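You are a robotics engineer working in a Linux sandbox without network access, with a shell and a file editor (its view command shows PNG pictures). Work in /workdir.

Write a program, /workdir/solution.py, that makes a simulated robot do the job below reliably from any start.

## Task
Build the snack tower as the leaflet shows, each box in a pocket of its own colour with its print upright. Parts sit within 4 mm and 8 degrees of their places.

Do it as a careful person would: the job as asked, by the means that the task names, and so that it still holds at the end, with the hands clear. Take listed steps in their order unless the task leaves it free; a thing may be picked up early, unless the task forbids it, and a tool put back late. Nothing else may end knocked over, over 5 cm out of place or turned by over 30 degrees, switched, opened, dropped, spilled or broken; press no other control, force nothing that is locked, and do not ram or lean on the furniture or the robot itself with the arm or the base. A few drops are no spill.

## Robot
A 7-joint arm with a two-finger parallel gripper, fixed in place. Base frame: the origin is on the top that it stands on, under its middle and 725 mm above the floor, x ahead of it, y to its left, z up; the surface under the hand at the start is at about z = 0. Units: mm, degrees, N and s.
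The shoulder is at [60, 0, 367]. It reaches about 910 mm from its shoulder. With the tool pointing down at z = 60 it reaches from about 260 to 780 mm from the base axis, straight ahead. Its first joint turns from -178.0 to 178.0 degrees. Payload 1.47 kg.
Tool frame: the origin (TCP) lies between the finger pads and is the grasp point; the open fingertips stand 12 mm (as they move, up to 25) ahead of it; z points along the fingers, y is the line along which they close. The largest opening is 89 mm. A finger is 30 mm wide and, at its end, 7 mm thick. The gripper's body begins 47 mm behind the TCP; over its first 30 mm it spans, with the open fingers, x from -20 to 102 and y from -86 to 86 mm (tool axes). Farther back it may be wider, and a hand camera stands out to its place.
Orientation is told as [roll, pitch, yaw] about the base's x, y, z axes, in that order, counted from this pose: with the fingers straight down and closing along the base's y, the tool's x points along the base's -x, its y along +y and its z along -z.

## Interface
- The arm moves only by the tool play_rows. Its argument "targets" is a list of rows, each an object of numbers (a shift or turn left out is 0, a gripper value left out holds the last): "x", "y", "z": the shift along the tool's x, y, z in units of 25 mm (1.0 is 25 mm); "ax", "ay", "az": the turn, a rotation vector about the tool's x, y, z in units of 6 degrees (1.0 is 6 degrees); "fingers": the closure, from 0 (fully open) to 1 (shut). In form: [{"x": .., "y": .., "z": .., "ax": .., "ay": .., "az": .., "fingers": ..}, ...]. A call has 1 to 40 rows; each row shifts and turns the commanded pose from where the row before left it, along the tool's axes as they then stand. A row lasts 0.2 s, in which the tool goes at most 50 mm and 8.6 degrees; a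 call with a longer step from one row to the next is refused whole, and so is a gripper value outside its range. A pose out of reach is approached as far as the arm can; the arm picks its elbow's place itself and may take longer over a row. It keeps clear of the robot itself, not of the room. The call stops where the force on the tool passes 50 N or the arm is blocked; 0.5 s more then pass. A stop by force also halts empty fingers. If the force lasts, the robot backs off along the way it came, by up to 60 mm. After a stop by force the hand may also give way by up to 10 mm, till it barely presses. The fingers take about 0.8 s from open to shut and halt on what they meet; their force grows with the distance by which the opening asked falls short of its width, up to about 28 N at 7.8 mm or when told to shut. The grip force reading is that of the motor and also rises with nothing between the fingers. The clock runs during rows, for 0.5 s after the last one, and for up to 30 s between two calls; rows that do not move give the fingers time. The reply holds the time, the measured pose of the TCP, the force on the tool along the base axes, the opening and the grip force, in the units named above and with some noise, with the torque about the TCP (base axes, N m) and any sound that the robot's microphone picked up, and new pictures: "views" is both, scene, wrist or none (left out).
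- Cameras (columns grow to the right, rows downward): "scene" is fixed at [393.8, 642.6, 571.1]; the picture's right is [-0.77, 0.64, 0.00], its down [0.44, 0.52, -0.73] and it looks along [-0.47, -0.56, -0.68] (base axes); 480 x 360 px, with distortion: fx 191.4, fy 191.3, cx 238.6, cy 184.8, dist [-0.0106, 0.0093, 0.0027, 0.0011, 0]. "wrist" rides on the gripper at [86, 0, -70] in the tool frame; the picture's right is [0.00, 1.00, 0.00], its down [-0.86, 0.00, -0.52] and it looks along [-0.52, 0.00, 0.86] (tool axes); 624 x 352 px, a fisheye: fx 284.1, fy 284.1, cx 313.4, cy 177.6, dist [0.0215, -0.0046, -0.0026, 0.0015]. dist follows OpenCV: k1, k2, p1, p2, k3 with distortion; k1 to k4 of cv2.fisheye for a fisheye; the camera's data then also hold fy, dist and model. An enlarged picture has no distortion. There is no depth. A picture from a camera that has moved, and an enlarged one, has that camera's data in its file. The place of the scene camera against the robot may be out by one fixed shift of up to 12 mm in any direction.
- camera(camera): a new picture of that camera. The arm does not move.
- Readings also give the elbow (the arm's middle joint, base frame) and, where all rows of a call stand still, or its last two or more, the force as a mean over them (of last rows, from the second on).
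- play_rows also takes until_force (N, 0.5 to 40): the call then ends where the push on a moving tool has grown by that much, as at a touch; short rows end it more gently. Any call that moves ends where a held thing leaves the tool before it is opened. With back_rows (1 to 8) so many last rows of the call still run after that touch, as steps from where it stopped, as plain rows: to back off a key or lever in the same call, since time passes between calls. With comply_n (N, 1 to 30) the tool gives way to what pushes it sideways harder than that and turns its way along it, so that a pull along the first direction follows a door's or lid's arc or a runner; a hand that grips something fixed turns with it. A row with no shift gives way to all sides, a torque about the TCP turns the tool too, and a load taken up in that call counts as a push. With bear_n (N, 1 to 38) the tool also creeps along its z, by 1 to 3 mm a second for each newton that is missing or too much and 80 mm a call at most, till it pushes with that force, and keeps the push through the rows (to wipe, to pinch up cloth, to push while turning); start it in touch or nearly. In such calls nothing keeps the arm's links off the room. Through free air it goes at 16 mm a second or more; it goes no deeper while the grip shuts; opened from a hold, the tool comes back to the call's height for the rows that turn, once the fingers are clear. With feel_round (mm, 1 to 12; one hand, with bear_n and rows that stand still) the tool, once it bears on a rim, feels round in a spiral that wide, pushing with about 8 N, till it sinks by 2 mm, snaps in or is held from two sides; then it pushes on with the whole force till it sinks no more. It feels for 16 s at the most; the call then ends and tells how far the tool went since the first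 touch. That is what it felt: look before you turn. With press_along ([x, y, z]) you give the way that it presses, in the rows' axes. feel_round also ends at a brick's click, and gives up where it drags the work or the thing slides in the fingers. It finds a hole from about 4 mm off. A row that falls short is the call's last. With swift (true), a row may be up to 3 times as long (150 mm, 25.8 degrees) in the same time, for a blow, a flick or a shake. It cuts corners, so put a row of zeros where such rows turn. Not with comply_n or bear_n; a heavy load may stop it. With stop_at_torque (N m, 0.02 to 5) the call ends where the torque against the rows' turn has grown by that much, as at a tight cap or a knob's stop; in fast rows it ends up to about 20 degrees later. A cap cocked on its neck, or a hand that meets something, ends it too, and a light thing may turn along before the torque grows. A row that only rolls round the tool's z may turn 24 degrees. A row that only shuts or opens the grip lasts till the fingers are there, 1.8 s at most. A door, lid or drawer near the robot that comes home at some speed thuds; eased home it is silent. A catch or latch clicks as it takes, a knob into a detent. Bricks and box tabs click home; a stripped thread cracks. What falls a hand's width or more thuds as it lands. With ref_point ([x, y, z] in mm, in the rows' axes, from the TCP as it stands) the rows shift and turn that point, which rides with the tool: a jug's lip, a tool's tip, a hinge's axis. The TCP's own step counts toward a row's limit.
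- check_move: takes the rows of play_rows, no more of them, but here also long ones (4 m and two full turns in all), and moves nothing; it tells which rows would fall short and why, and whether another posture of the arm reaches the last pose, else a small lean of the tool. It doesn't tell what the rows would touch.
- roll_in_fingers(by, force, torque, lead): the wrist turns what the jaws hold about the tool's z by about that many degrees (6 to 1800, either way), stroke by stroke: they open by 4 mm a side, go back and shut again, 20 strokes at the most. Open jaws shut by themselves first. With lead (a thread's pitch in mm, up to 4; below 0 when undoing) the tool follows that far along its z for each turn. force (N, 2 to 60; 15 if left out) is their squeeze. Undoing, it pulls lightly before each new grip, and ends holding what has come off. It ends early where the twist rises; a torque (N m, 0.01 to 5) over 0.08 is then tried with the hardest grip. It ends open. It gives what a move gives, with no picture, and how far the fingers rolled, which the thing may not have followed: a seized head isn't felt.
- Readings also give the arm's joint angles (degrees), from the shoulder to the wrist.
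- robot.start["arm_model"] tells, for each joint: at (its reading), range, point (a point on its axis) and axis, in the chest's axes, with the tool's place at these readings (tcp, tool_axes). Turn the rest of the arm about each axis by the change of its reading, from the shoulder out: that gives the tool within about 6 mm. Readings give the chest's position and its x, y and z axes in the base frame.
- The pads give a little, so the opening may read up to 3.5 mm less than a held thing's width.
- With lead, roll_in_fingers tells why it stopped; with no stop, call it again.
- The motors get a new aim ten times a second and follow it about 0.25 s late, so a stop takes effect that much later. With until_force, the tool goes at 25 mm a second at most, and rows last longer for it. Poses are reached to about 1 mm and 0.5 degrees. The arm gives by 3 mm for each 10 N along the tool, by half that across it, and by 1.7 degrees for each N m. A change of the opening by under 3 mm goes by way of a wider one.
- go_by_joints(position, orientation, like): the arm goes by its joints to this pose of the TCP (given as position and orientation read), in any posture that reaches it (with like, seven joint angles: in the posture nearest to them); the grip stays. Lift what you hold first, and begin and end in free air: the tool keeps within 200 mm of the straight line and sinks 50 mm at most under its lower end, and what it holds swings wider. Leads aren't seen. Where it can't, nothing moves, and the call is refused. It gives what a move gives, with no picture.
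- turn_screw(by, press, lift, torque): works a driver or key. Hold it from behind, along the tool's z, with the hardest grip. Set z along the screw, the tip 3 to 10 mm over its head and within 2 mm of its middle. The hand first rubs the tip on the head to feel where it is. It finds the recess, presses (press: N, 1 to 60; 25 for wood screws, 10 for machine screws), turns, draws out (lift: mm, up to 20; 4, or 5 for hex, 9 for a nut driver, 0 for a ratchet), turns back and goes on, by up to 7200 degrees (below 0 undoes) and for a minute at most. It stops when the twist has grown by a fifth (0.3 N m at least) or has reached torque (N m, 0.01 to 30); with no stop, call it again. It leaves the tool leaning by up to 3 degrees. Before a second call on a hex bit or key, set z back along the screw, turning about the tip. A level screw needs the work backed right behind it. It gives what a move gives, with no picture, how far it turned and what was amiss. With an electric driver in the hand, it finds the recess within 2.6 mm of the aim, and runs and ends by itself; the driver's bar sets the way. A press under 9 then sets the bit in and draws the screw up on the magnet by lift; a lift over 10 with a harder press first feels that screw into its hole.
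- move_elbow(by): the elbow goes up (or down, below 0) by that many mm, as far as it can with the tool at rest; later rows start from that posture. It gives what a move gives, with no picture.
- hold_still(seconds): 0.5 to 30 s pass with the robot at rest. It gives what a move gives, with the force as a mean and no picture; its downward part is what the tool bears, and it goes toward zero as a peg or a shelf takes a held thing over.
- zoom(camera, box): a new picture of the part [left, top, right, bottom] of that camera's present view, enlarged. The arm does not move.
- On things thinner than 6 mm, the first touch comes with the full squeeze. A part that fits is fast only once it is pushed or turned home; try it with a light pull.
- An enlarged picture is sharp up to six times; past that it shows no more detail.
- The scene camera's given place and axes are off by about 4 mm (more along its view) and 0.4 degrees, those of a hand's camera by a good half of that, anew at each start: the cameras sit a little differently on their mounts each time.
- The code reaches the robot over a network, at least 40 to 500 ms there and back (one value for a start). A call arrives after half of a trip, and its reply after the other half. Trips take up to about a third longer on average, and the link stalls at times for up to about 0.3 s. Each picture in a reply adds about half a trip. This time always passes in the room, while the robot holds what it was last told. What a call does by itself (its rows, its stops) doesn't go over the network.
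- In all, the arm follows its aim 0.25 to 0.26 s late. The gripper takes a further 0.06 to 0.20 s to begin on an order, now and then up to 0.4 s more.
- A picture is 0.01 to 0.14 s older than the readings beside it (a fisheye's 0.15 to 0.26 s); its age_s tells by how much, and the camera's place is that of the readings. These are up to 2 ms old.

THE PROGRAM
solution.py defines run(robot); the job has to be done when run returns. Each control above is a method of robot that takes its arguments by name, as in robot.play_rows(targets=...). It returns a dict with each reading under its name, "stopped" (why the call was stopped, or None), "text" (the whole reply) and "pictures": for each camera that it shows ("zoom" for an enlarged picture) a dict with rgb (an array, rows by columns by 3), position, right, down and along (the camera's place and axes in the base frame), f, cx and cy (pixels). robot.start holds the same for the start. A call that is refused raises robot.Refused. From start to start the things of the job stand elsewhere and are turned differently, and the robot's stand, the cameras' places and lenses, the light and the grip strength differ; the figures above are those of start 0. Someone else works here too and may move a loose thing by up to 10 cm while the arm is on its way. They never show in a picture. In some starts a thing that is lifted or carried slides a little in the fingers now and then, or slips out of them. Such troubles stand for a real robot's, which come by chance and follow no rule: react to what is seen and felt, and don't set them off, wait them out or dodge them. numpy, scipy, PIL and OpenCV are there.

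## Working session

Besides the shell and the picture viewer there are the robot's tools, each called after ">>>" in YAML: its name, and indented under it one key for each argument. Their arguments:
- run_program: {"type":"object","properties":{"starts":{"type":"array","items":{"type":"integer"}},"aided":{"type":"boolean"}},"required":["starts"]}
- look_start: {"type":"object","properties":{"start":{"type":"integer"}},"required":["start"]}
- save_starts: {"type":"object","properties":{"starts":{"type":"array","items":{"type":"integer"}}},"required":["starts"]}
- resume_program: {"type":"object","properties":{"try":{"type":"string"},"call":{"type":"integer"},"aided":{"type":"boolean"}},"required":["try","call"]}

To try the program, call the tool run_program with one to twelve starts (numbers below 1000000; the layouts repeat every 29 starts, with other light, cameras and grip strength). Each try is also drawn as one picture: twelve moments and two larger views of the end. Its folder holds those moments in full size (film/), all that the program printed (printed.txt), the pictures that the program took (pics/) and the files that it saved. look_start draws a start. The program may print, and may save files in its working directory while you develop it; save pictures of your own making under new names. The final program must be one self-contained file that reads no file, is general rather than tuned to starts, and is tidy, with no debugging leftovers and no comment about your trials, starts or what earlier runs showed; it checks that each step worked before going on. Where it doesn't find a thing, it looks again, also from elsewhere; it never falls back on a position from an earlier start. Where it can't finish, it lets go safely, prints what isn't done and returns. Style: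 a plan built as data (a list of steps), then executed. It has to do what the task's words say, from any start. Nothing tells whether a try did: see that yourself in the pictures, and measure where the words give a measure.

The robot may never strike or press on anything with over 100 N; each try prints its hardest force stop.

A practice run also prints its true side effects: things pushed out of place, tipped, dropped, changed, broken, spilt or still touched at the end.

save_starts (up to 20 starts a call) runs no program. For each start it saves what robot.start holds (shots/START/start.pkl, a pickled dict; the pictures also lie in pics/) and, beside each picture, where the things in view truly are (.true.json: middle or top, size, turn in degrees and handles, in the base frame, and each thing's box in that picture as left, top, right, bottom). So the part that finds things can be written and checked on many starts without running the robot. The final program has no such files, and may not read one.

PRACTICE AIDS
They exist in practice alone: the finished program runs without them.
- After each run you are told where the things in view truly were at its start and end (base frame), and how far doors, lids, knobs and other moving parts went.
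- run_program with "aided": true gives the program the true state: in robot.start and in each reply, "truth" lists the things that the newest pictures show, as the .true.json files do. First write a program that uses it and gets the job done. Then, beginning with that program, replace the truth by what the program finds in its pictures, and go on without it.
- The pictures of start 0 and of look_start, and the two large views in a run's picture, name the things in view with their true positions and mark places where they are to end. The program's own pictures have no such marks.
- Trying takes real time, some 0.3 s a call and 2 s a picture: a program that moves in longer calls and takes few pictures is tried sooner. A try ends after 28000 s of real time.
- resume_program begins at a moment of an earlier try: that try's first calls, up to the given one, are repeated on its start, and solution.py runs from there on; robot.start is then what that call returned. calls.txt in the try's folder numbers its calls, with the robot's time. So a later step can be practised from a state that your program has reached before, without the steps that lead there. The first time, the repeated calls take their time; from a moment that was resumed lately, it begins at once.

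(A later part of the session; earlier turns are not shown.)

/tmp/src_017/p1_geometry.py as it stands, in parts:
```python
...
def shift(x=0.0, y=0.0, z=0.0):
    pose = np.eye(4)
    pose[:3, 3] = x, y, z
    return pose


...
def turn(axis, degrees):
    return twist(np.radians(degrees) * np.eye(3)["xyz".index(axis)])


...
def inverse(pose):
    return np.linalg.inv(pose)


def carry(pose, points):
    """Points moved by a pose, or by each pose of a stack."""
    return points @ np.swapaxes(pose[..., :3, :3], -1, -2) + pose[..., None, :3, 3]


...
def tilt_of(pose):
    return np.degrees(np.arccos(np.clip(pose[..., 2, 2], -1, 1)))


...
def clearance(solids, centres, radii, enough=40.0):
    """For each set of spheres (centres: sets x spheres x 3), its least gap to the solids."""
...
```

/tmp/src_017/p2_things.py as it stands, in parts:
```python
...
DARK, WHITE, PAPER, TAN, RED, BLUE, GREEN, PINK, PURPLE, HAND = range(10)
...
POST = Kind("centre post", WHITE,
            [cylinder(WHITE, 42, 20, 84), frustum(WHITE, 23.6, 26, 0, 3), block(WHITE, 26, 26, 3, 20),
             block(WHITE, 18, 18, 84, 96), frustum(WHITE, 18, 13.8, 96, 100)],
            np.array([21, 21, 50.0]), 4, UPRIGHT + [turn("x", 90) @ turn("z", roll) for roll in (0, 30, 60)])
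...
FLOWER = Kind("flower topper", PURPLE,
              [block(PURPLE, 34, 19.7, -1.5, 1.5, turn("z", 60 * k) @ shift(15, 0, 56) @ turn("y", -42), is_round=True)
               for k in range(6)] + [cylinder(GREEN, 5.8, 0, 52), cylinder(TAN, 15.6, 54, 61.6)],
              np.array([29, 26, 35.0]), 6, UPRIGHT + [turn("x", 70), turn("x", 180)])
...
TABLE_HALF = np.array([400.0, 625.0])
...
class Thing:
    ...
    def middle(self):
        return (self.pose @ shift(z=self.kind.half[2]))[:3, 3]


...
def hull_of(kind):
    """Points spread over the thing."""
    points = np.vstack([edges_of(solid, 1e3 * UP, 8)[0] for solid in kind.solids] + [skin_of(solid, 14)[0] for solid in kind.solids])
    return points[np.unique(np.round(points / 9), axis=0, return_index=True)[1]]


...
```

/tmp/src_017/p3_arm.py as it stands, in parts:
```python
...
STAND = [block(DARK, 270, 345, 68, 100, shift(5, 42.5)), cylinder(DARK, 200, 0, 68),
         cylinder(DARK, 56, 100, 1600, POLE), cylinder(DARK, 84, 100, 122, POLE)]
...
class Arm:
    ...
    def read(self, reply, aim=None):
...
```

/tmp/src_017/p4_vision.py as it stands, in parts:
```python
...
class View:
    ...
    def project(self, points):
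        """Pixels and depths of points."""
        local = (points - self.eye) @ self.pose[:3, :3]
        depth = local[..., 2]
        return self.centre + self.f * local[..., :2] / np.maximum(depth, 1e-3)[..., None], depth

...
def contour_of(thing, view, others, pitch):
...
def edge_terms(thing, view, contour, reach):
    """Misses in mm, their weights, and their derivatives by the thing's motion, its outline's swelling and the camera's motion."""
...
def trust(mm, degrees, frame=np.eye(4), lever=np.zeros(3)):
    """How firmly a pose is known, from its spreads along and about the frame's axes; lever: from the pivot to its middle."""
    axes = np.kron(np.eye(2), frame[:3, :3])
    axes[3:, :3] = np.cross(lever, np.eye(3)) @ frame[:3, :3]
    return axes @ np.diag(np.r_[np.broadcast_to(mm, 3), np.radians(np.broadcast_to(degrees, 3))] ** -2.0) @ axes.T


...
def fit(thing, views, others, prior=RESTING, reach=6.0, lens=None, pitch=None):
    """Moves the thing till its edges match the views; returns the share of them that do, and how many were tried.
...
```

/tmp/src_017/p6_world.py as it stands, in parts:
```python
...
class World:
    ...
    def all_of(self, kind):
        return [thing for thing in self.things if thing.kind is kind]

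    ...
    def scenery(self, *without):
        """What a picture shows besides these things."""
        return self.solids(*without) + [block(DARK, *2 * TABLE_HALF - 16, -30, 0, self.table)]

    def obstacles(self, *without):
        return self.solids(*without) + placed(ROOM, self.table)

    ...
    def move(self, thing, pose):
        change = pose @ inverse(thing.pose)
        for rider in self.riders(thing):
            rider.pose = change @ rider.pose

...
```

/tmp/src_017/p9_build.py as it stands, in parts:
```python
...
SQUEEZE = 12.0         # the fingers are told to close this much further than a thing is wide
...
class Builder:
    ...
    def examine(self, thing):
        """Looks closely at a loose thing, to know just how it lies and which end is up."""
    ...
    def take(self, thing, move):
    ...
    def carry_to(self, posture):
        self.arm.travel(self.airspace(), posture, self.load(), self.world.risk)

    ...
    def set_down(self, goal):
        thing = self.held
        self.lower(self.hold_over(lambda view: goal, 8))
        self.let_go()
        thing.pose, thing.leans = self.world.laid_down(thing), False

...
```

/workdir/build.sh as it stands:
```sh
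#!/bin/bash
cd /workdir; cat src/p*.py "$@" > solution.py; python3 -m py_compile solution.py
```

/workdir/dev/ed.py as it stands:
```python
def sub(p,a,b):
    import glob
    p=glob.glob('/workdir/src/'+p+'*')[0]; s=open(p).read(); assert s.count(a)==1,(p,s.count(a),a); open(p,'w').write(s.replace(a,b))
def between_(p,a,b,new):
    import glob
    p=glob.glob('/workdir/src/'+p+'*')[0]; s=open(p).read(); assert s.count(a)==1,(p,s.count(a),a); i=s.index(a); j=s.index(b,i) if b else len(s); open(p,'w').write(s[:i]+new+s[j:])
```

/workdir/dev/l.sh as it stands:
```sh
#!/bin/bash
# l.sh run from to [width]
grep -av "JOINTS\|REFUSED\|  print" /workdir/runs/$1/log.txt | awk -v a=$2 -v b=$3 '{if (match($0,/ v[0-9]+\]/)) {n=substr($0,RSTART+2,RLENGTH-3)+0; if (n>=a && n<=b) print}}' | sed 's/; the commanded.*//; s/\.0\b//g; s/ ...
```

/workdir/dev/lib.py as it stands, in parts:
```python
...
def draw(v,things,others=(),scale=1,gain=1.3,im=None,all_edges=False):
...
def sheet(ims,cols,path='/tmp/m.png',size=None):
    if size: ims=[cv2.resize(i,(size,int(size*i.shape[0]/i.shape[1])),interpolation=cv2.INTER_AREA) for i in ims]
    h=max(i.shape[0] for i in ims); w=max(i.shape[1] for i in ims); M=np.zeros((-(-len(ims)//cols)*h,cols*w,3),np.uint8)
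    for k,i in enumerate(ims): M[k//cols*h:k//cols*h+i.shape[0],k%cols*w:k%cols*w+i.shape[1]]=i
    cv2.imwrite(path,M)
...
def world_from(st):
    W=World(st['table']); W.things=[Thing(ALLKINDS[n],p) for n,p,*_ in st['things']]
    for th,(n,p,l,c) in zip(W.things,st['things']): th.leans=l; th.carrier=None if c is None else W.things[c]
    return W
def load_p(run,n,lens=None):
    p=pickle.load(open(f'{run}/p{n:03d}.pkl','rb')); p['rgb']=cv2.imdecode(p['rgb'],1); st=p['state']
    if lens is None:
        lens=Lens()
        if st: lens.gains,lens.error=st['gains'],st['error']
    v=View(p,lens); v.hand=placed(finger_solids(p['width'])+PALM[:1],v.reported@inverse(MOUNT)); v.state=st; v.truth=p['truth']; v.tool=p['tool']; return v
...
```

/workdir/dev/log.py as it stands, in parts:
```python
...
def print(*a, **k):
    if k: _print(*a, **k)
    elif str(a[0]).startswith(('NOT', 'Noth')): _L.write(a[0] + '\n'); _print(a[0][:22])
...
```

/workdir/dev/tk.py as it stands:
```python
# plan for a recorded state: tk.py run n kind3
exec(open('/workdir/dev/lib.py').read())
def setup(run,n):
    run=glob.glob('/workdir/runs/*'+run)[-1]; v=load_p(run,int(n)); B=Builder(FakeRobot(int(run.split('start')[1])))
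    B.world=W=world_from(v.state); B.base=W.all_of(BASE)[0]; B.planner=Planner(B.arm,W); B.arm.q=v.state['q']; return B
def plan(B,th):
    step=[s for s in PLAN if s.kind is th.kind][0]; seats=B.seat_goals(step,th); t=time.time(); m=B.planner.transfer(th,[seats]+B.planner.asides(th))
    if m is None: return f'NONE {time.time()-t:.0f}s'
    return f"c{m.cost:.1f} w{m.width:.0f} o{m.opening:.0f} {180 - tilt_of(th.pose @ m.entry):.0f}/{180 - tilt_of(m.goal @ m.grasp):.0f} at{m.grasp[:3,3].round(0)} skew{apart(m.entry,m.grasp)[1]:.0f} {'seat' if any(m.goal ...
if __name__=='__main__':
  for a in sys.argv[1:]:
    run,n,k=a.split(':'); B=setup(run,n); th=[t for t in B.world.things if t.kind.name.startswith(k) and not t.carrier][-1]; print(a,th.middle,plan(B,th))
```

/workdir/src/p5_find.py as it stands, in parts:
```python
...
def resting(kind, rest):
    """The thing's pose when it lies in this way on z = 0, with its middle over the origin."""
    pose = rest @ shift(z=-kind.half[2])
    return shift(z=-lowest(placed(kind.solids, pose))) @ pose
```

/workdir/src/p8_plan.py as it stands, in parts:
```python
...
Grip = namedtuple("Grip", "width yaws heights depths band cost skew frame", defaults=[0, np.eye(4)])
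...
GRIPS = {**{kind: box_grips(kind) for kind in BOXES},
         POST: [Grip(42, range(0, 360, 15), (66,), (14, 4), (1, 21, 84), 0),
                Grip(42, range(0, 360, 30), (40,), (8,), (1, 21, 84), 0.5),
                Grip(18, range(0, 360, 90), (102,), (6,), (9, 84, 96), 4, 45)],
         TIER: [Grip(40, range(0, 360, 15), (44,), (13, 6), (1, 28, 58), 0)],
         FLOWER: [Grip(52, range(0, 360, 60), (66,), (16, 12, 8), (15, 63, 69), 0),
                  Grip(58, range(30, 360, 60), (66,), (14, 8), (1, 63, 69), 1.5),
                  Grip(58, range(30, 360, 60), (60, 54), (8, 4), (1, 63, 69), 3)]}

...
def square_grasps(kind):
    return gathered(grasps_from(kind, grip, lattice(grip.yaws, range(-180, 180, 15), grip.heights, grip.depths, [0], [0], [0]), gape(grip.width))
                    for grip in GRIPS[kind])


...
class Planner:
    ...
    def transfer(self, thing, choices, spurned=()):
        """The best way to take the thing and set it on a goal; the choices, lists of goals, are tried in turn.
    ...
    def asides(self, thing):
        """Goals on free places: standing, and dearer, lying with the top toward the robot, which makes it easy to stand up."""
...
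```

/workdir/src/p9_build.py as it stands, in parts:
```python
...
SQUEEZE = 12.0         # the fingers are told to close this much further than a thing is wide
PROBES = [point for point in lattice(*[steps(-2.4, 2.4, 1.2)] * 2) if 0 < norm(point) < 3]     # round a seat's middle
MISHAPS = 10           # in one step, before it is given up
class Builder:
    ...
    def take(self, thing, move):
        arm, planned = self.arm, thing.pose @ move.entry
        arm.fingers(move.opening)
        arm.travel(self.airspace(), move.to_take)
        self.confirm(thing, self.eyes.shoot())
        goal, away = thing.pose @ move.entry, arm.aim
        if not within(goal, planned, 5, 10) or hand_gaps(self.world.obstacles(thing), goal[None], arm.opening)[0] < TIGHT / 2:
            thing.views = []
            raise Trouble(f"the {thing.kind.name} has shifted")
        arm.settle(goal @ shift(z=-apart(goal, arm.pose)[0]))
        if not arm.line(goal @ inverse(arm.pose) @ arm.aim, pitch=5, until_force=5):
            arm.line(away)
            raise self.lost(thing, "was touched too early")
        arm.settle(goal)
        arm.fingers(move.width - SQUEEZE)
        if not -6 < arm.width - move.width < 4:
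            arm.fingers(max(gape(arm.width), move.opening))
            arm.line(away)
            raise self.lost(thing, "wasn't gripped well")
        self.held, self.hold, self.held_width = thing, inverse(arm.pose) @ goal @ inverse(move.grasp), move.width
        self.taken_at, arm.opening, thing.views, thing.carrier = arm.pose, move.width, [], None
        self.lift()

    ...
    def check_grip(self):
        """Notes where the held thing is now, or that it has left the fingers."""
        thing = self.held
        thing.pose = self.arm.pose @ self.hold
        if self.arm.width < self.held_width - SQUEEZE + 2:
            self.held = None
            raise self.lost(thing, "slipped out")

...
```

```bash
cd /workdir && for a in "018_start12 16 23" "018_start12 28 36" "018_start21 27 42" "018_start4 20 33" "018_start1 16 17"; do echo "== $a"; dev/l.sh $a | grep -v 'track tower\|carrier' | awk '/lower short/{if(c++>2)next} !/lower short/{c=0} {print}' | cut -c1-140; done; OMP_NUM_THREADS=1 python3 dev/tk.py 018_start12:52:flo 018_start4:43:flo
```

```text
== 018_start12 16 23
[v16]   track centre[393, 325, 50]t0 True [0.95, 92] moved [0.1, 0.5]  ERR[0.3, -0.3, 0] tilt0/0 yaw-0.2
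[v16] PLAN centre[393, 325, 50]t0 cost 17 w42 lean 45/45 to [458, 294, 21] t90 2.5s
[v17]   track centre[393, 324, 50]t0 True [0.81, 134] moved [0.6, 0.3]  ERR[0.1, -0.9, -0] tilt0/0 yaw-0.5
[v18] TROUBLE the centre post can't be made out in the fingers
[v18]   STOP go_by_joints the held thing left the tool
[v18] forget centre[444, 316, 153]t83
[v21] discover centre post centre[478, 270, 21]t90 [0.7, 9557.47, 0.99] 1.8s
[v22]   track flower[326, 30, 35]t0 True [0.9, 145] moved [0.3, 0]  ERR[0.5, -0.3, 0] tilt0/0 yaw-0.4
[v22] PLAN flower[326, 30, 35]t0 cost 17 w58 lean 45/25 to [658, -161, 3] t70 0.5s
[v22]   SOUND heard: thud
[v23]   track flower[326, 30, 35]t0 False [0.13, 154] moved [0, 0]  ERR[63.5, -31.3, 20] tilt0/69 yaw25.6
[v23] forget flower[326, 30, 35]t0
[v23] TROUBLE the flower topper isn't where it was
== 018_start12 28 36
[v28]   track centre[478, 271, 21]t90 True [0.83, 176] moved [0.4, 0]  ERR[0.6, -0.2, -0] tilt90/90 yaw0.6
[v28] PLAN centre[478, 271, 21]t90 cost 11.2 w18 lean 27/63 to [259, 182, 12] t0 3.6s
[v29]   track centre[478, 271, 21]t90 True [0.81, 133] moved [0.8, 0.8]  ERR[0.7, -0.3, -0] tilt90/90 yaw-0.2
[v30]   hold [0.5, 94] d [1.4, -0.9, -5.5] [1, 3.2, -0.4] w 18.5  ERR[5.8, -0.4, 2] tilt3.1/2 yaw3.8
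[v31]   hold [0.46, 77] d [0.1, 0.3, -0.4] [0, 0.7, 0] w 18.5  ERR[6.3, -0.6, 1.1] tilt0.7/4 yaw3.7
[v31]   lower short 18.8 off [-0.1, 0.1] F [0, 0, 1]
[v31]   lower short 18.9 off [0.3, 0.9] F [0, 0.4, 0.3]
[v31]   lower short 19.1 off [-1.2, 0.7] F [0.9, 0.2, 0.5]
[v32]   hold [0.49, 77] d [0, 0.1, 0.1] [-0, -1.1, 0] w 18.5  ERR[6.5, 0, 1.1] tilt1/4 yaw2.4
[v32]   lower short 19 off [-0.5, 0.1] F [-0.1, -0.2, 0.4]
[v32]   lower short 18.9 off [0.8, -1.1] F [-0.3, 0, 1.9]
[v32]   lower short 18.9 off [-1.5, -1] F [-0.5, 0.6, 0.5]
[v33]   hold [0.3, 112] d [0, 0.1, 0.8] [0.1, -0.2, 0.1] w 18.5  ERR[6.5, -0.3, 1.3] tilt0.2/4 yaw1.6
[v33]   lower short 18.5 off [0.3, 0.2] F [1, 0.4, 1.1]
[v33]   lower short 18.4 off [1.1, 0.6] F [-0.5, -0.2, 1.5]
[v33]   lower short 18.3 off [-0.3, -0.6] F [0, 0.2, 1.5]
[v33] TROUBLE the centre post doesn't go in
[v34]   hold [0.27, 100] d [-0.4, -0.4, 0.3] [0.2, -0, -0.2] w 18  ERR[5.7, 2.8, 1.6] tilt0.2/4 yaw0.7
[v35]   hold [0.28, 87] d [-1.2, 0.5, 6.2] [0.4, -3.2, 0.5] w 18  ERR[0.5, 0.5, 0.2] tilt3.4/4 yaw0.2
[v36]   hold [0.24, 116] d [0.4, 0.3, -5.2] [0.1, -0.6, 0.1] w 18  ERR[3.8, 2.4, 2.3] tilt0.6/1 yaw-0.1
[v36]   lower short 2 off [-0.2, 0.6] F [-0.7, -0.2, 0.9]
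== 018_start21 27 42
[v27]   track centre[488, 218, 21]t90 True [0.83, 174] moved [0.2, 0.1]  ERR[-0.1, -0.5, -0] tilt90/90 yaw0.4
[v27] PLAN centre[488, 218, 21]t90 cost 7.8 w18 lean 30/60 to [320, -311, 12] t0 0.3s
[v28]   track centre[488, 218, 21]t90 True [0.81, 131] moved [0.2, 0]  ERR[-0.1, -0.3, -0] tilt90/90 yaw0.3
[v29]   hold [0.35, 74] d [1.7, -0.4, -4.9] [0.9, 3.1, -0] w 18.4  ERR[-0.9, 4.7, 1.5] tilt3.1/0 yaw2.6
[v30]   hold [0.48, 66] d [-0.2, -1, 0.6] [0.4, 1, -0.1] w 18.4  ERR[-1.2, 4.3, 1.1] tilt0.9/3 yaw2.1
[v30]   lower short 18.3 off [0.3, 0.1] F [1, 0.2, 0.1]
[v30]   lower short 18.3 off [0.3, 0.1] F [0.9, 0.4, 1.8]
[v30]   lower short 18.9 off [2.1, -0.5] F [-0.6, -0.2, 0.5]
[v31]   hold [0.19, 112] d [0.7, -0, 3.4] [0.7, 1.6, -0.1] w 18.4  ERR[-0.5, 1.4, -0.6] tilt1.5/4 yaw0.6
[v32]   hold [0.48, 67] d [0, -0.2, -4.5] [0.8, -1.5, -0.1] w 18.4  ERR[-1.4, 5.6, 0.5] tilt1.8/5 yaw-0.3
[v33]   hold [0.46, 81] d [-0.1, 0, 0.1] [-0.2, -0.3, 0.1] w 18.4  ERR[-1, 5.4, 1.3] tilt0.5/4 yaw0.3
[v33]   lower short 18.8 off [0.1, 0.2] F [0.8, 0.4, 1.2]
[v33]   lower short 18.8 off [1.5, 0] F [0, 0.1, 0.7]
[v33]   lower short 19 off [1.5, 0.3] F [0.3, -0.1, 0.8]
[v34]   hold [0.18, 107] d [0.4, -0.2, 3.8] [-0.1, 2.5, -0.2] w 18  ERR[-0.3, 1.6, -0.2] tilt2.7/3 yaw-0.6
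[v35]   hold [0.48, 84] d [0.5, 0.5, -4.3] [-0.4, -1.5, 0] w 18  ERR[-1.2, 5.2, 1] tilt1.2/5 yaw-0.5
[v36]   hold [0.41, 84] d [-0.8, 0.1, -0.2] [-0.9, 0.4, 0.1] w 18  ERR[-0.6, 5.8, 1.1] tilt0.9/4 yaw0.6
[v36]   lower short 18.8 off [0.6, 0.2] F [-0.3, -0.4, 1.7]
[v36]   lower short 18.8 off [-0.1, -0.6] F [0.4, 0.1, 1.3]
[v36]   lower short 18.7 off [0.6, 0.4] F [0.3, 0.1, 0.4]
[v36] TROUBLE the centre post doesn't go in
[v36]   route 7 8.9s
[v37]   hold [0.37, 92] d [0.3, 0.3, 0.3] [1.1, 0, -0.4] w 18  ERR[5.3, 0.6, 1.6] tilt0.9/3 yaw-1
[v38]   hold [0.34, 86] d [0.5, -0.3, -0.9] [0.4, -0.1, 0.2] w 18  ERR[6.3, 0.8, 1.5] tilt0.1/4 yaw-1.4
[v38]   lower short 1.8 off [-0, -0] F [0.7, -0.3, 0.4]
[v42]   track centre[-33, -581, 50]t0 False [0.38, 89] moved [0, 0]  ERR[10.6, -0.2, 0] tilt0/0 yaw-3.7
[v42] forget centre[-33, -581, 50]t0
[v42] TROUBLE the centre post isn't where it was
== 018_start4 20 33
[v20]   track flower[452, -502, 35]t0 True [0.9, 145] moved [0.3, 0]  ERR[0, -0.5, -0] tilt0/0 yaw0.3
[v20] PLAN flower[452, -502, 35]t0 cost 17.3 w58 lean 30/40 to [-39, -611, 3] t70 1.7s
[v21]   track flower[452, -501, 35]t0 True [0.85, 166] moved [0.6, 0.1]  ERR[-0.5, -0.1, -0] tilt0/0 yaw0.4
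[v21]   SOUND heard: thud
[v21]   SOUND heard: thud
[v21] forget flower[452, -501, 35]t0
[v21] TROUBLE the flower topper wasn't gripped well
[v24] discover flower topper flower[481, -417, 16]t68L [0.69, 3121.16, 0.76] 2.7s
[v25]   track centre[-37, -404, 21]t90 True [0.92, 115] moved [0, 0]  ERR[-0.6, -1.2, 0] tilt90/90 yaw-0.6
[v26]   track centre[-37, -404, 21]t90 True [0.83, 178] moved [0.1, 0]  ERR[-0.9, -1.1, -0] tilt90/90 yaw-0.4
[v26] PLAN centre[-37, -404, 21]t90 cost 7.8 w18 lean 30/60 to [335, -323, 12] t0 0.3s
[v27]   track centre[-36, -405, 21]t90 True [0.84, 131] moved [0.8, 0.2]  ERR[-0.1, -1.7, -0] tilt90/90 yaw-0.6
[v28]   hold [0.4, 74] d [2.1, -0.8, -6.4] [0.6, 3.1, 0.1] w 17.9  ERR[-0.1, -5.8, 0.5] tilt3.4/1 yaw0.9
[v29]   hold [0.45, 78] d [-1.1, -0.2, 0.5] [0.1, 0.5, 0] w 17.9  ERR[-0.3, -5.8, 0.8] tilt0.5/3 yaw1.4
[v29]   lower short 18.2 off [-0.1, 0.4] F [0.7, -0.6, 1.6]
[v29]   lower short 18.2 off [1.3, 0.1] F [-1, -0.4, 0.9]
[v29]   lower short 18.1 off [0.2, -1.2] F [0.5, 0.2, -0.5]
[v30]   hold [0.43, 76] d [0.2, 0, -0.4] [-0, -0.1, -0] w 17.9  ERR[-0.4, -5.3, 1] tilt0.2/3 yaw0.3
[v30]   lower short 18.4 off [0.5, 1] F [-0.5, 0.1, -0.3]
[v30]   lower short 18 off [-1, -0.3] F [-0.4, 0.5, 0.9]
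[v30]   lower short 18.3 off [-0.3, 1.3] F [0, 0.6, 0.8]
[v31]   hold [0.39, 79] d [-0.8, 0.2, -0.2] [0.4, 0.1, 0.3] w 17.9  ERR[0.1, -6, 1.1] tilt0.5/3 yaw-0.8
[v32]   hold [0.39, 84] d [0.8, 0.1, 1.1] [-0.1, 0, 0] w 17.9  ERR[0.1, -6.2, 1] tilt0.2/3 yaw-0.7
[v32]   lower short 18 off [-0, -0.2] F [0.6, -0.1, 0.2]
[v32]   lower short 17.9 off [1.3, -0.2] F [0.2, 0.7, 0]
[v32]   lower short 18 off [2.3, 0.9] F [0.3, -0.4, 0.5]
[v32] forget centre[337, -327, 77]t0
[v32] TROUBLE the centre post slipped out
== 018_start1 16 17
[v16]   track centre[353, -71, 58]t0 True [0.92, 92] moved [0.1, 0.3]  ERR[-0.6, -1.2, 0.2] tilt0/0 yaw0.1
[v16] PLAN centre[353, -71, 58]t0 cost 17 w42 lean 45/45 to [-44, -524, 21] t90 1.7s
[v17]   track centre[358, -74, 58]t0 True [0.82, 98] moved [5, 0.6]  ERR[3.5, -4, 0.2] tilt0/0 yaw0.7
[v17] TROUBLE the centre post has shifted
018_start12:52:flo [262.33  60.93  16.24] NONE 1s
018_start4:43:flo [ 481.53 -417.2    15.95] NONE 0s
```

```bash
cd /workdir && cat dev/v.py; python3 - <<'E'
import cv2,numpy as np
L=[('018_start21',29),('018_start21',31),('018_start4',28),('018_start12',18),('018_start1',17),('018_start4',21),('018_start4',42),('018_start12',51),('018_start12',22)]
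ims=[cv2.resize(cv2.imread(f'runs/{r}/v{n:03d}.jpg'),(520,520)) for r,n in L]
cv2.imwrite('/tmp/m.png',np.vstack([np.hstack(ims[k:k+3]) for k in (0,3,6)]))
E
```

```text
# usage: v.py run n n n ... -> /tmp/m.png
import sys,cv2,numpy as np,glob
run=sys.argv[1]; ns=[]
for a in sys.argv[2:]:
    if '/' in a or 'start' in a: run=a
    elif '-' in a: x,y=map(int,a.split('-')); ns+=[(run,n) for n in range(x,y+1)]
    else: ns.append((run,int(a)))
ims=[cv2.imread(glob.glob(f'/workdir/runs/*{r}')[-1]+f'/v{n:03d}.jpg') for r,n in ns]
cols=min(len(ims),3 if len(ims)<=6 else 4); s=520 if cols<=3 else 400
ims=[cv2.resize(i,(s,s),interpolation=cv2.INTER_AREA) for i in ims]
M=np.zeros((-(-len(ims)//cols)*s,cols*s,3),np.uint8)
for k,i in enumerate(ims): M[k//cols*s:k//cols*s+s,k%cols*s:k%cols*s+s]=i
cv2.imwrite('/tmp/m.png',M)
```

View /tmp/m.png

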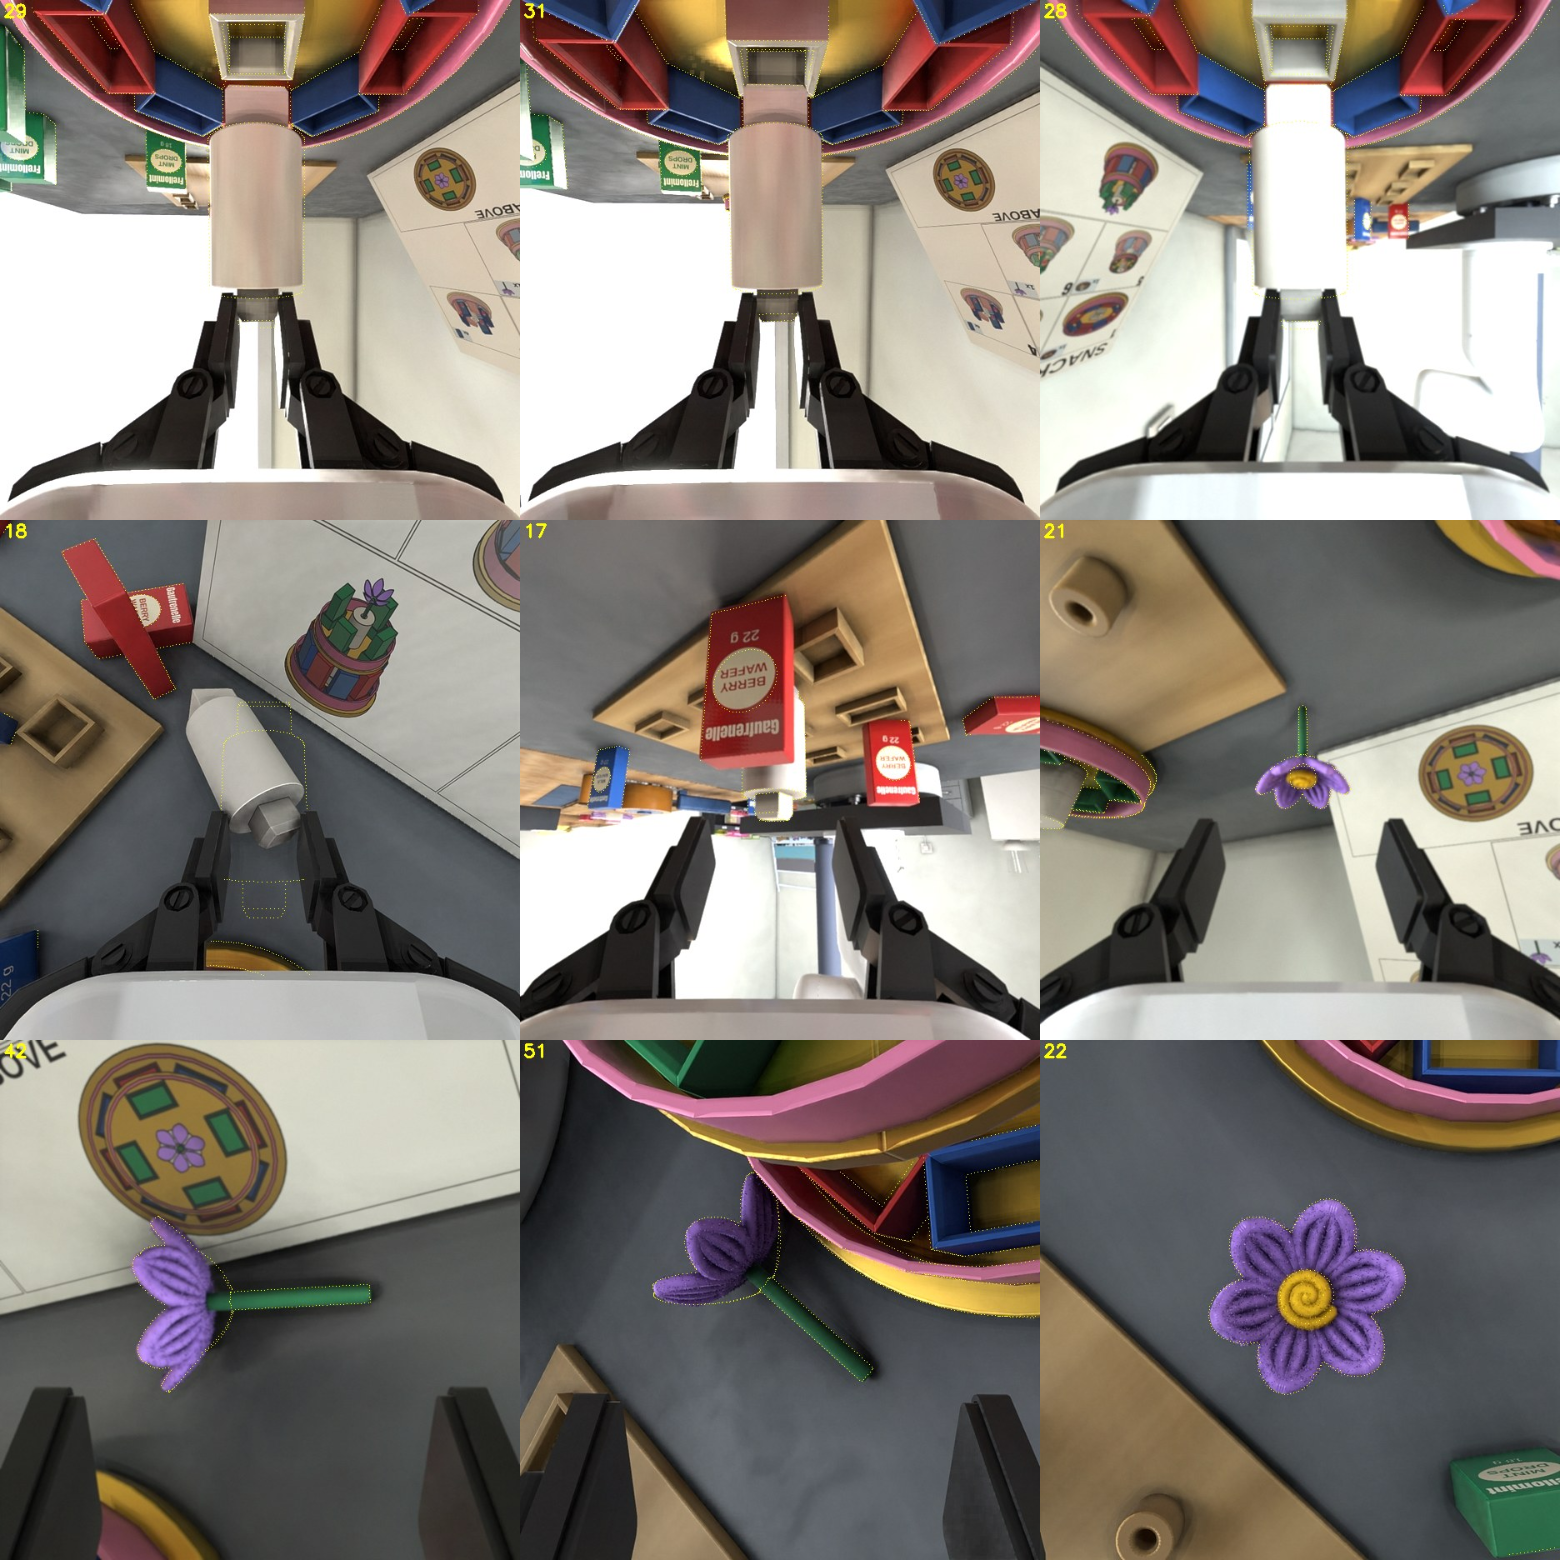

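```bash
cd /workdir && python3 - <<'E'
exec(open('/workdir/dev/ed.py').read())
sub('p8','''(8, 4), (1, 63, 69), 3)]}''','''(8, 4), (1, 63, 69), 3),
                  Grip(5.8, range(0, 360, 15), (28, 20, 12), (6, 3), (1, 0, 44), 5)]}''')
sub('p9','''        if not -6 < arm.width - move.width < 4:''','''        if not max(move.width - 6, SHUT) < arm.width < move.width + 4:''')
sub('p9','''        if self.arm.width < self.held_width - SQUEEZE + 2:''','''        if self.arm.width < max(self.held_width - SQUEEZE + 2, SHUT):''')
sub('p9','''PROBES = [''','''SHUT = 1.2             # fingers that stand closer than this hold nothing
PROBES = [''')
E
OMP_NUM_THREADS=1 python3 dev/tk.py 018_start12:52:flo 018_start4:43:flo 017_start60:120:flo 015_start43:94:flo 017_start60:113:flo
cat > /tmp/t.py <<'E'
src=open('/workdir/dev/tk.py').read().split("if __name__")[0]; exec(src)
# flowers lying at random places, pushed against whatever is nearest
rng=np.random.default_rng(int(sys.argv[1]))
for run,n in [('017_start60',120),('017_start57',134),('017_start64',112),('017_start62',100)][int(sys.argv[1])::2]:
    B=setup(run,n); W=B.world; th=W.all_of(FLOWER)[0]; th.carrier=None; S=[s for s in W.obstacles(th) if s.colour!=DARK]+STAND; H=hull_of(FLOWER); k=0
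    while k<14:
        p=shift(*(B.base.middle[:2]+rng.normal(0,150,2)))@turn('z',rng.uniform(0,360))@resting(FLOWER,FLOWER.rests[1])
        g=clearance(S,carry(p,H)[None],np.zeros(1))[0]
        if not 0<g<8 or (np.abs(carry(inverse(W.table),p[None,:3,3])[0,:2])>TABLE_HALF-30).any(): continue
        th.pose=p; k+=1; near=min(W.things,key=lambda o:1e3 if o is th else clearance(o.solids,carry(p,H)[None],np.zeros(1))[0]); print(run[4:],th.middle.round(),near.kind.name[:7],plan(B,th),flush=True)
E
(OMP_NUM_THREADS=1 timeout 500 python3 /tmp/t.py 1 > /tmp/a.txt 2>&1 &); OMP_NUM_THREADS=1 timeout 500 python3 /tmp/t.py 0; sleep 10; cat /tmp/a.txt
```

```text
018_start12:52:flo [262.33  60.93  16.24] c22.0 w6 o20 14/5 at[18. 11. 34.] skew0 aside t70 2s
018_start4:43:flo [ 481.53 -417.2    15.95] c21.5 w6 o20 10/15 at[-15. -15.  34.] skew0 aside t70 1s
017_start60:120:flo [ 308.24 -471.     14.67] c6.5 w58 o72 5/75 at[15.  8. 58.] skew0 seat 1s
015_start43:94:flo [ 487.94 -582.8    14.69] c4.7 w58 o72 25/45 at[ 0.  9. 75.] skew0 seat 1s
017_start60:113:flo [ 249.1  -468.08   35.01] c0.4 w52 o66 15/15 at[-2. -3. 80.] skew0 seat 1s
start60 [ 346. -165.   15.] wafer b c5.7 w58 o72 5/75 at[ 0. 13. 69.] skew0 seat 2s
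start60 [ 278. -477.   15.] mint bo c4.1 w58 o72 25/45 at[ 0.  9. 75.] skew0 seat 1s
start60 [ 238. -471.   15.] mint bo c5.1 w58 o72 5/75 at[ 0. 13. 69.] skew0 seat 1s
start60 [ 164. -786.   15.] mint bo NONE 0s
start60 [ 326. -481.   15.] mint bo c5.0 w58 o72 5/75 at[ 0. 13. 69.] skew0 seat 1s
start60 [ 357. -481.   15.] mint bo c4.4 w58 o72 10/60 at[ 0. 12. 73.] skew0 seat 2s
start60 [ 451. -377.   15.] leaflet c5.3 w58 o72 10/60 at[ 0. 15. 63.] skew0 seat 1s
start60 [ 327. -440.   15.] tower b c2.9 w58 o72 40/30 at[ 0.  7. 78.] skew0 seat 1s
start60 [ 364. -201.   15.] tower b c3.4 w58 o72 40/30 at[ 0.  7. 78.] skew0 seat 2s
start60 [ 242. -205.   15.] tower b c6.4 w58 o72 25/45 at[ 0. 12. 66.] skew0 seat 2s
start60 [ 202. -372.   15.] tower b NONE 1s
start60 [ 309. -439.   15.] tower b NONE 1s
start60 [ 273. -209.   15.] tower b NONE 1s
start60 [ 429. -504.   15.] mint bo c3.9 w58 o72 10/60 at[ 0.  6. 70.] skew0 seat 1s
start64 [442. 193.  15.] tower b c20.4 w6 o20 5/5 at[ 0. 21. 34.] skew0 aside t70 1s
start64 [584.  -8.  15.] mint bo c4.0 w58 o72 10/60 at[ 0. 12. 73.] skew0 seat 1s
start64 [ 429. -124.   15.] mint bo c4.3 w58 o72 10/60 at[ 0. 12. 73.] skew0 seat 1s
start64 [189.  71.  15.] wafer b c17.9 w58 o72 35/35 at[ 0. 13. 63.] skew0 aside t70 3s
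start64 [322. 153.  15.] tower b c3.3 w58 o72 40/30 at[ 0.  7. 78.] skew0 seat 2s
start64 [602.  11.  15.] mint bo c4.1 w58 o72 10/60 at[ 0. 12. 73.] skew0 seat 1s
start64 [460. 182.  15.] leaflet NONE 1s
start64 [318. 128.  15.] tower b c5.1 w58 o72 25/45 at[ 0.  9. 75.] skew0 seat 2s
start64 [624. -20.  15.] mint bo c3.7 w58 o72 25/45 at[ 0.  9. 75.] skew0 seat 1s
start64 [387. -53.  15.] tower b NONE 1s
start64 [436. 198.  15.] tower b c12.2 w58 o72 5/75 at[ 0. 17. 58.] skew0 seat 1s
start64 [539. -11.  15.] mint bo NONE 1s
start64 [543. -24.  15.] mint bo c3.2 w58 o72 25/45 at[ 0.  9. 75.] skew0 seat 2s
start64 [279.  48.  15.] tower b c23.9 w6 o20 15/15 at[-5. 20. 34.] skew0 aside t70 3s
start57 [241. 226.  15.] wafer b c20.5 w58 o72 50/50 at[ 0. 12. 59.] skew0 aside t70 2s
start57 [142. 220.  15.] wafer b c4.5 w58 o72 25/45 at[ 0.  9. 75.] skew0 seat 1s
start57 [421. 194.  15.] tower b c19.7 w6 o20 5/5 at[ 0. 21. 34.] skew0 aside t70 2s
start57 [145. -22.  15.] leaflet NONE 1s
start57 [ 83. 120.  15.] leaflet NONE 1s
start57 [372.  -6.  15.] tower b NONE 1s
start57 [141.  29.  15.] leaflet NONE 1s
start57 [195.  40.  15.] tower b NONE 1s
start57 [106.  89.  15.] leaflet NONE 1s
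start57 [180.  37.  15.] tower b NONE 1s
start57 [328. -24.  15.] tower b c3.8 w58 o72 25/45 at[ 0.  9. 75.] skew0 seat 2s
start57 [ 635. -157.   15.] leaflet NONE 0s
start57 [ 615. -145.   15.] leaflet NONE 0s
start57 [137.  46.  15.] leaflet NONE 1s
start62 [ 249. -231.   15.] tower b c22.4 w6 o20 15/15 at[-5. 20. 34.] skew0 aside t70 2s
start62 [ 484. -467.   15.] leaflet c3.9 w58 o72 25/45 at[ 0.  9. 75.] skew0 seat 1s
start62 [ 323. -153.   15.] wafer b c7.4 w58 o72 5/75 at[ 0. 13. 69.] skew0 seat 1s
start62 [ 456. -286.   15.] leaflet NONE 1s
start62 [ 464. -460.   15.] leaflet c5.7 w58 o72 10/60 at[ 0. 15. 63.] skew0 seat 1s
start62 [ 444. -256.   15.] tower b c4.3 w58 o72 10/60 at[ 0. 12. 73.] skew0 seat 1s
start62 [ 209. -251.   15.] tower b c20.5 w6 o20 5/5 at[ 0. 21. 34.] skew0 aside t70 3s
start62 [ 268. -180.   15.] wafer b c5.0 w58 o72 25/45 at[ 0.  9. 75.] skew0 seat 2s
start62 [ 265. -197.   15.] tower b c21.7 w58 o72 50/50 at[ 0. 15. 51.] skew0 aside t70 3s
start62 [ 359. -448.   15.] tower b c4.0 w58 o72 25/45 at[ 0.  9. 75.] skew0 seat 2s
start62 [ 476. -437.   15.] leaflet c20.5 w6 o20 5/5 at[ 0. 21. 34.] skew0 aside t70 1s
start62 [134. -56.  15.] wafer b NONE 1s
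start62 [ 279. -170.   15.] wafer b c9.1 w58 o72 5/75 at[ 0. 17. 64.] skew0 seat 2s
start62 [ 193. -364.   15.] tower b c6.9 w58 o72 5/75 at[ 0. 13. 69.] skew0 seat 1s
```

```bash
cd /workdir && python3 - <<'E'
exec(open('/workdir/dev/ed.py').read())
sub('p8','''Grip(5.8, range(0, 360, 15), (28, 20, 12), (6, 3), (1, 0, 44), 5)]}''','''Grip(5.8, range(0, 360, 20), (28, 20, 12), (6, 3), (1, 0, 44), 5, 10)]}''')
E
sed -i 's/+STAND; H=/; H=/; s/if not 0<g<8 or/if not 0<g<6 or clearance(STAND,carry(p,H)[None],np.zeros(1),200)[0]<90 or/; s/while k<14/while k<12/' /tmp/t.py; sed -i 's/S=\[s for s in W.obstacles(th) if s.colour!=DARK\]/S=[s for s in W.obstacles(th) if s.colour not in (DARK,TAN)]/' /tmp/t.py
(OMP_NUM_THREADS=1 timeout 500 python3 /tmp/t.py 1 > /tmp/a.txt 2>&1 &); OMP_NUM_THREADS=1 timeout 500 python3 /tmp/t.py 0; sleep 20; cat /tmp/a.txt
```

```text
start60 [ 210. -340.   15.] tower b NONE 36s
start60 [ 234. -271.   15.] tower b c17.4 w58 o72 25/45 at[ 0.  9. 75.] skew0 aside t0 41s
start60 [ 367. -407.   15.] tower b c3.1 w58 o72 25/45 at[ 0.  9. 75.] skew0 seat 2s
start60 [ 286. -415.   15.] tower b NONE 38s
start60 [ 335. -441.   15.] tower b c20.6 w6 o20 11/11 at[ 4. 21. 34.] skew0 aside t70 36s
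start60 [ 277. -407.   15.] tower b NONE 40s
start60 [ 471. -545.   15.] mint bo c24.1 w6 o20 10/10 at[ 5. 26. 36.] skew2 aside t70 20s
start60 [ 180. -349.   15.] tower b c20.7 w6 o20 11/11 at[-4. 21. 34.] skew0 aside t70 33s
start60 [ 323. -426.   15.] tower b c3.0 w58 o72 25/45 at[ 0.  9. 75.] skew0 seat 2s
start60 [ 202. -372.   15.] tower b c24.5 w6 o20 30/29 at[-13.  23.  40.] skew2 aside t70 35s
start60 [ 309. -439.   15.] tower b c23.9 w6 o28 35/46 at[-12.  22.  42.] skew1 aside t0 39s
start60 [ 341. -422.   15.] tower b NONE 41s
start64 [490. 172.  15.] leaflet c23.3 w6 o28 25/46 at[ 4. 24. 39.] skew2 aside t0 36s
start64 [442. 193.  15.] tower b c21.6 w6 o20 11/11 at[ 4. 21. 34.] skew0 aside t70 32s
start64 [476.  48.  15.] tower b NONE 42s
start57 [270.   6.  15.] tower b c3.4 w58 o72 40/30 at[ 0.  7. 78.] skew0 seat 2s
start57 [412.  90.  15.] tower b NONE 38s
start57 [402.  21.  15.] tower b c5.3 w58 o72 25/45 at[ 0. 12. 66.] skew0 seat 1s
start57 [ 635. -157.   15.] leaflet c26.7 w6 o20 28/32 at[13. 23. 38.] skew7 aside t70 18s
start57 [ 615. -145.   15.] leaflet c24.5 w6 o28 26/28 at[-13.  23.  39.] skew2 aside t70 18s
start57 [424.  32.  15.] tower b c23.1 w6 o28 10/9 at[-4. 24. 39.] skew2 aside t70 35s
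start57 [448. 100.  15.] leaflet c28.2 w6 o20 28/27 at[-4. 25. 23.] skew12 aside t70 34s
start57 [363. 198.  15.] tower b c3.3 w58 o72 40/30 at[ 0.  7. 78.] skew0 seat 2s
start57 [425. 162.  15.] leaflet c6.1 w58 o72 10/60 at[ 0. 15. 69.] skew0 seat 1s
start57 [359.   8.  15.] tower b c3.1 w58 o72 40/30 at[ 0.  7. 78.] skew0 seat 2s
start57 [344.  11.  15.] tower b c3.3 w58 o72 40/30 at[ 0.  7. 78.] skew0 seat 2s
start57 [430. 125.  15.] tower b c24.8 w6 o28 10/13 at[-4. 23. 28.] skew15 aside t70 33s
start62 [ 476. -437.   15.] leaflet c20.8 w6 o20 11/11 at[ 4. 21. 34.] skew0 aside t70 27s
start62 [ 388. -308.   15.] tower b NONE 41s
start62 [ 326. -423.   15.] tower b c3.2 w58 o72 40/30 at[ 0.  7. 78.] skew0 seat 1s
start62 [ 276. -237.   15.] tower b c4.6 w58 o72 25/45 at[ 0.  9. 75.] skew0 seat 2s
start62 [ 455. -248.   15.] leaflet c5.8 w58 o72 10/60 at[ 0. 15. 63.] skew0 seat 1s
start62 [ 473. -396.   15.] leaflet c22.3 w6 o20 25/47 at[-4. 24. 38.] skew0 aside t0 34s
start62 [ 462. -327.   15.] leaflet c24.4 w6 o28 25/28 at[12. 21. 37.] skew4 aside t70 44s
start62 [ 239. -312.   15.] tower b c4.1 w58 o72 40/30 at[ 0.  7. 78.] skew0 seat 2s
start62 [ 406. -214.   15.] tower b c20.9 w6 o20 11/11 at[-4. 21. 34.] skew0 aside t70 36s
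start62 [ 207. -298.   15.] tower b c22.0 w6 o20 10/10 at[-4. 23. 35.] skew0 aside t70 35s
start62 [ 251. -377.   15.] tower b c2.9 w58 o72 40/30 at[ 0.  7. 78.] skew0 seat 1s
start62 [ 445. -356.   15.] tower b c26.6 w6 o20 23/14 at[-4. 24. 30.] skew11 aside t70 36s
```

```bash
cd /workdir && sed -i 's/(9, 84, 96), 4, 45)/(9, 84, 96), 14, 45)/' src/p8_plan.py && cat > /tmp/t.py <<'E'
exec(open('/workdir/dev/lib.py').read())
ims=[]
for run,n in (('runs/018_start21',29),('runs/018_start4',28),('runs/018_start12',30)):
    v=load_p(run,n); st=v.state; W=world_from(st); th=W.things[st['held']]; th.pose=v.tool@st['hold']; sc=W.scenery(th)
    t=[t for t in v.truth if t['name']=='centre post'][0]; print(th.middle-t['centre'],t['tilt'])
    im=draw(v,[th],sc,scale=2,gain=1.0); a=Thing(POST,th.pose); print(fit(a,[v],sc,trust(.01,.01),reach=5)); print(fit(a,[v],sc,trust(2,2),reach=5),a.middle-t['centre'])
    c=contour_of(th,v,sc,3.5); m,pl,sp,_=edge_terms(th,v,c,3); uv=v.project(carry(th.pose,c.points))[0]
    for u,nn,mm,p,d in zip(uv,c.normals,m,pl,v.project(carry(th.pose,c.points))[1]):
        e=(u+nn*mm*v.f/d+.5)*2; cv2.circle(im,(int(e[0]),int(e[1])),2,(0,0,255) if p>.5 else (255,0,0),-1)
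    h=im.shape[0]; ims.append(im[int(.08*h):int(.68*h),int(.35*h):int(.65*h)])
sheet(ims,3,size=520)
E
OMP_NUM_THREADS=1 python3 /tmp/t.py
```

```text
[-0.03 -0.31  0.45] 0
(0.2935612115932657, 111)
(0.6558319612198561, 100) [-0.98  4.17  1.2 ]
[-0.17  0.86 -0.87] 1
(0.48068242595383776, 87)
(0.7417397302386877, 100) [-0.06 -5.68  0.43]
[ 0.21 -1.22  0.69] 2
(0.411470259057279, 111)
(0.7066402579449512, 109) [ 5.7  -0.29  1.93]
```

View /tmp/m.png

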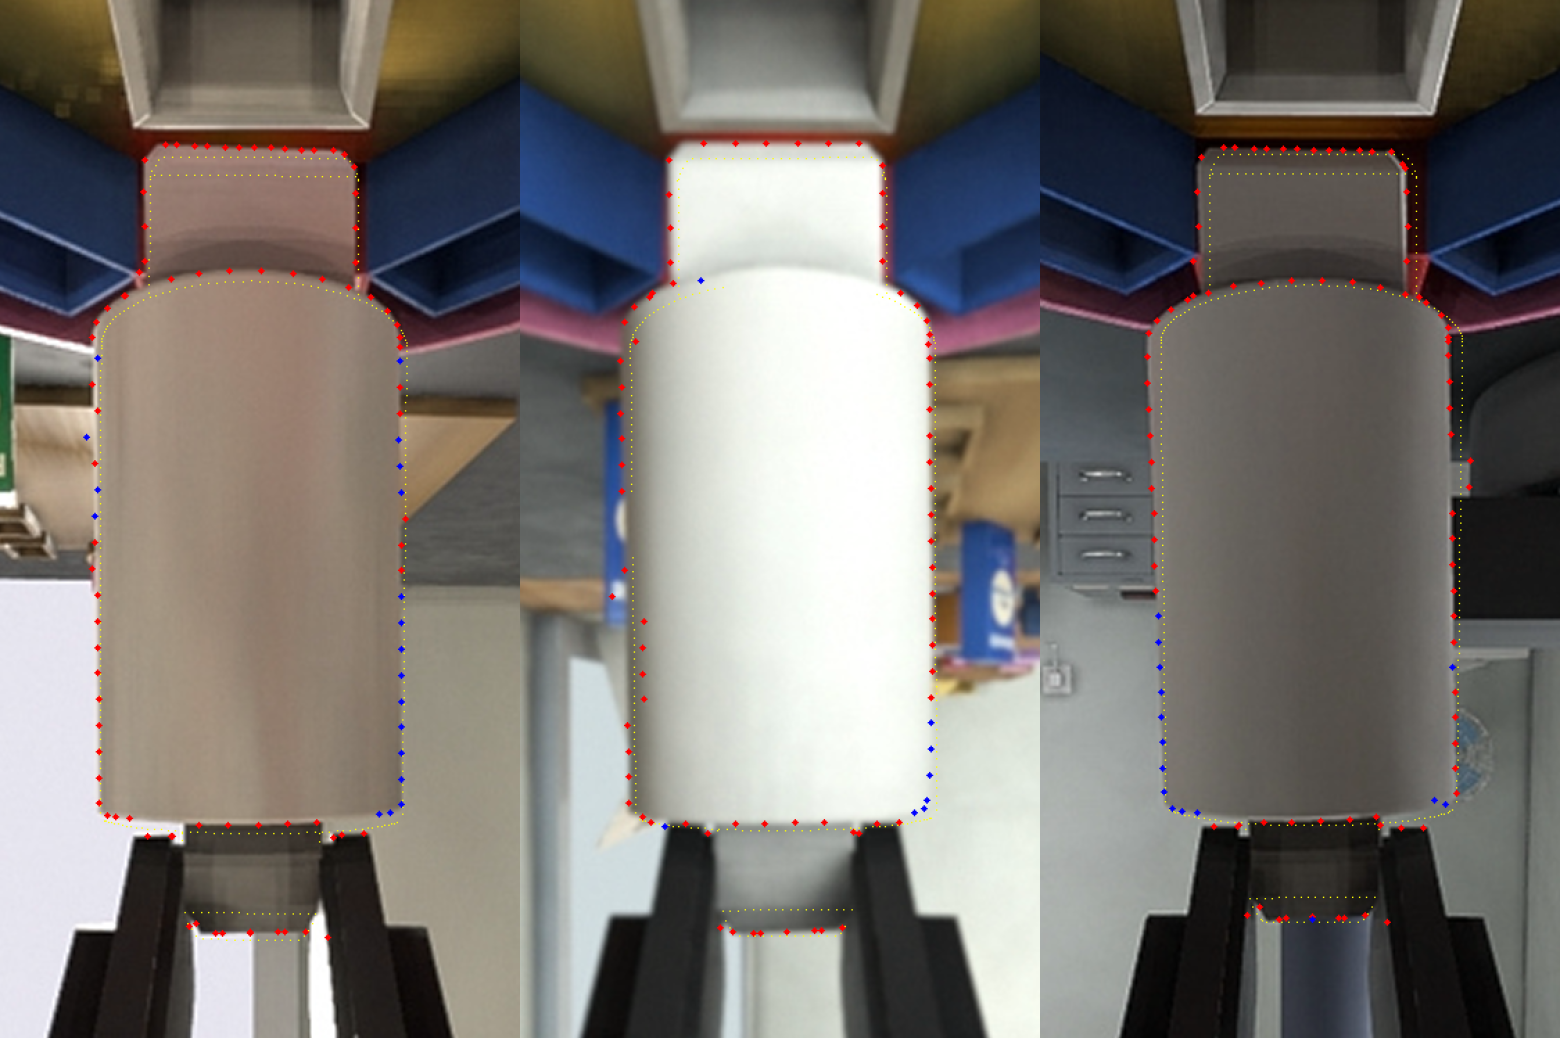

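```bash
cd /workdir && cat > dev/stemtest.py <<'E'


# ======== development only: before the last step, lay the flower down and move it once by its stem
_adv = Builder.advance; _all = GRIPS[FLOWER]
def _advance(s, step):
    if step.kind is FLOWER and s.world.all_of(FLOWER) and not _S.get('laid'):
        _S['laid'] = 1; th = s.world.all_of(FLOWER)[0]; s.examine(th)
        if tilt_of(th.pose) < 20:
            m = s.planner.transfer(th, [s.planner.asides(th)[1]]); s.take(th, m); s.carry_to(m.to_set); s.set_down(m.goal)
        GRIPS[FLOWER] = _all[-1:]; square_grasps.cache_clear()
        try: s.move(th)
        finally: GRIPS[FLOWER] = _all; square_grasps.cache_clear()
    else: _adv(s, step)
Builder.advance = _advance
E
./build.sh dev/log.py dev/stemtest.py; cp -r src /tmp/src_019
```

```text
(no output)
```

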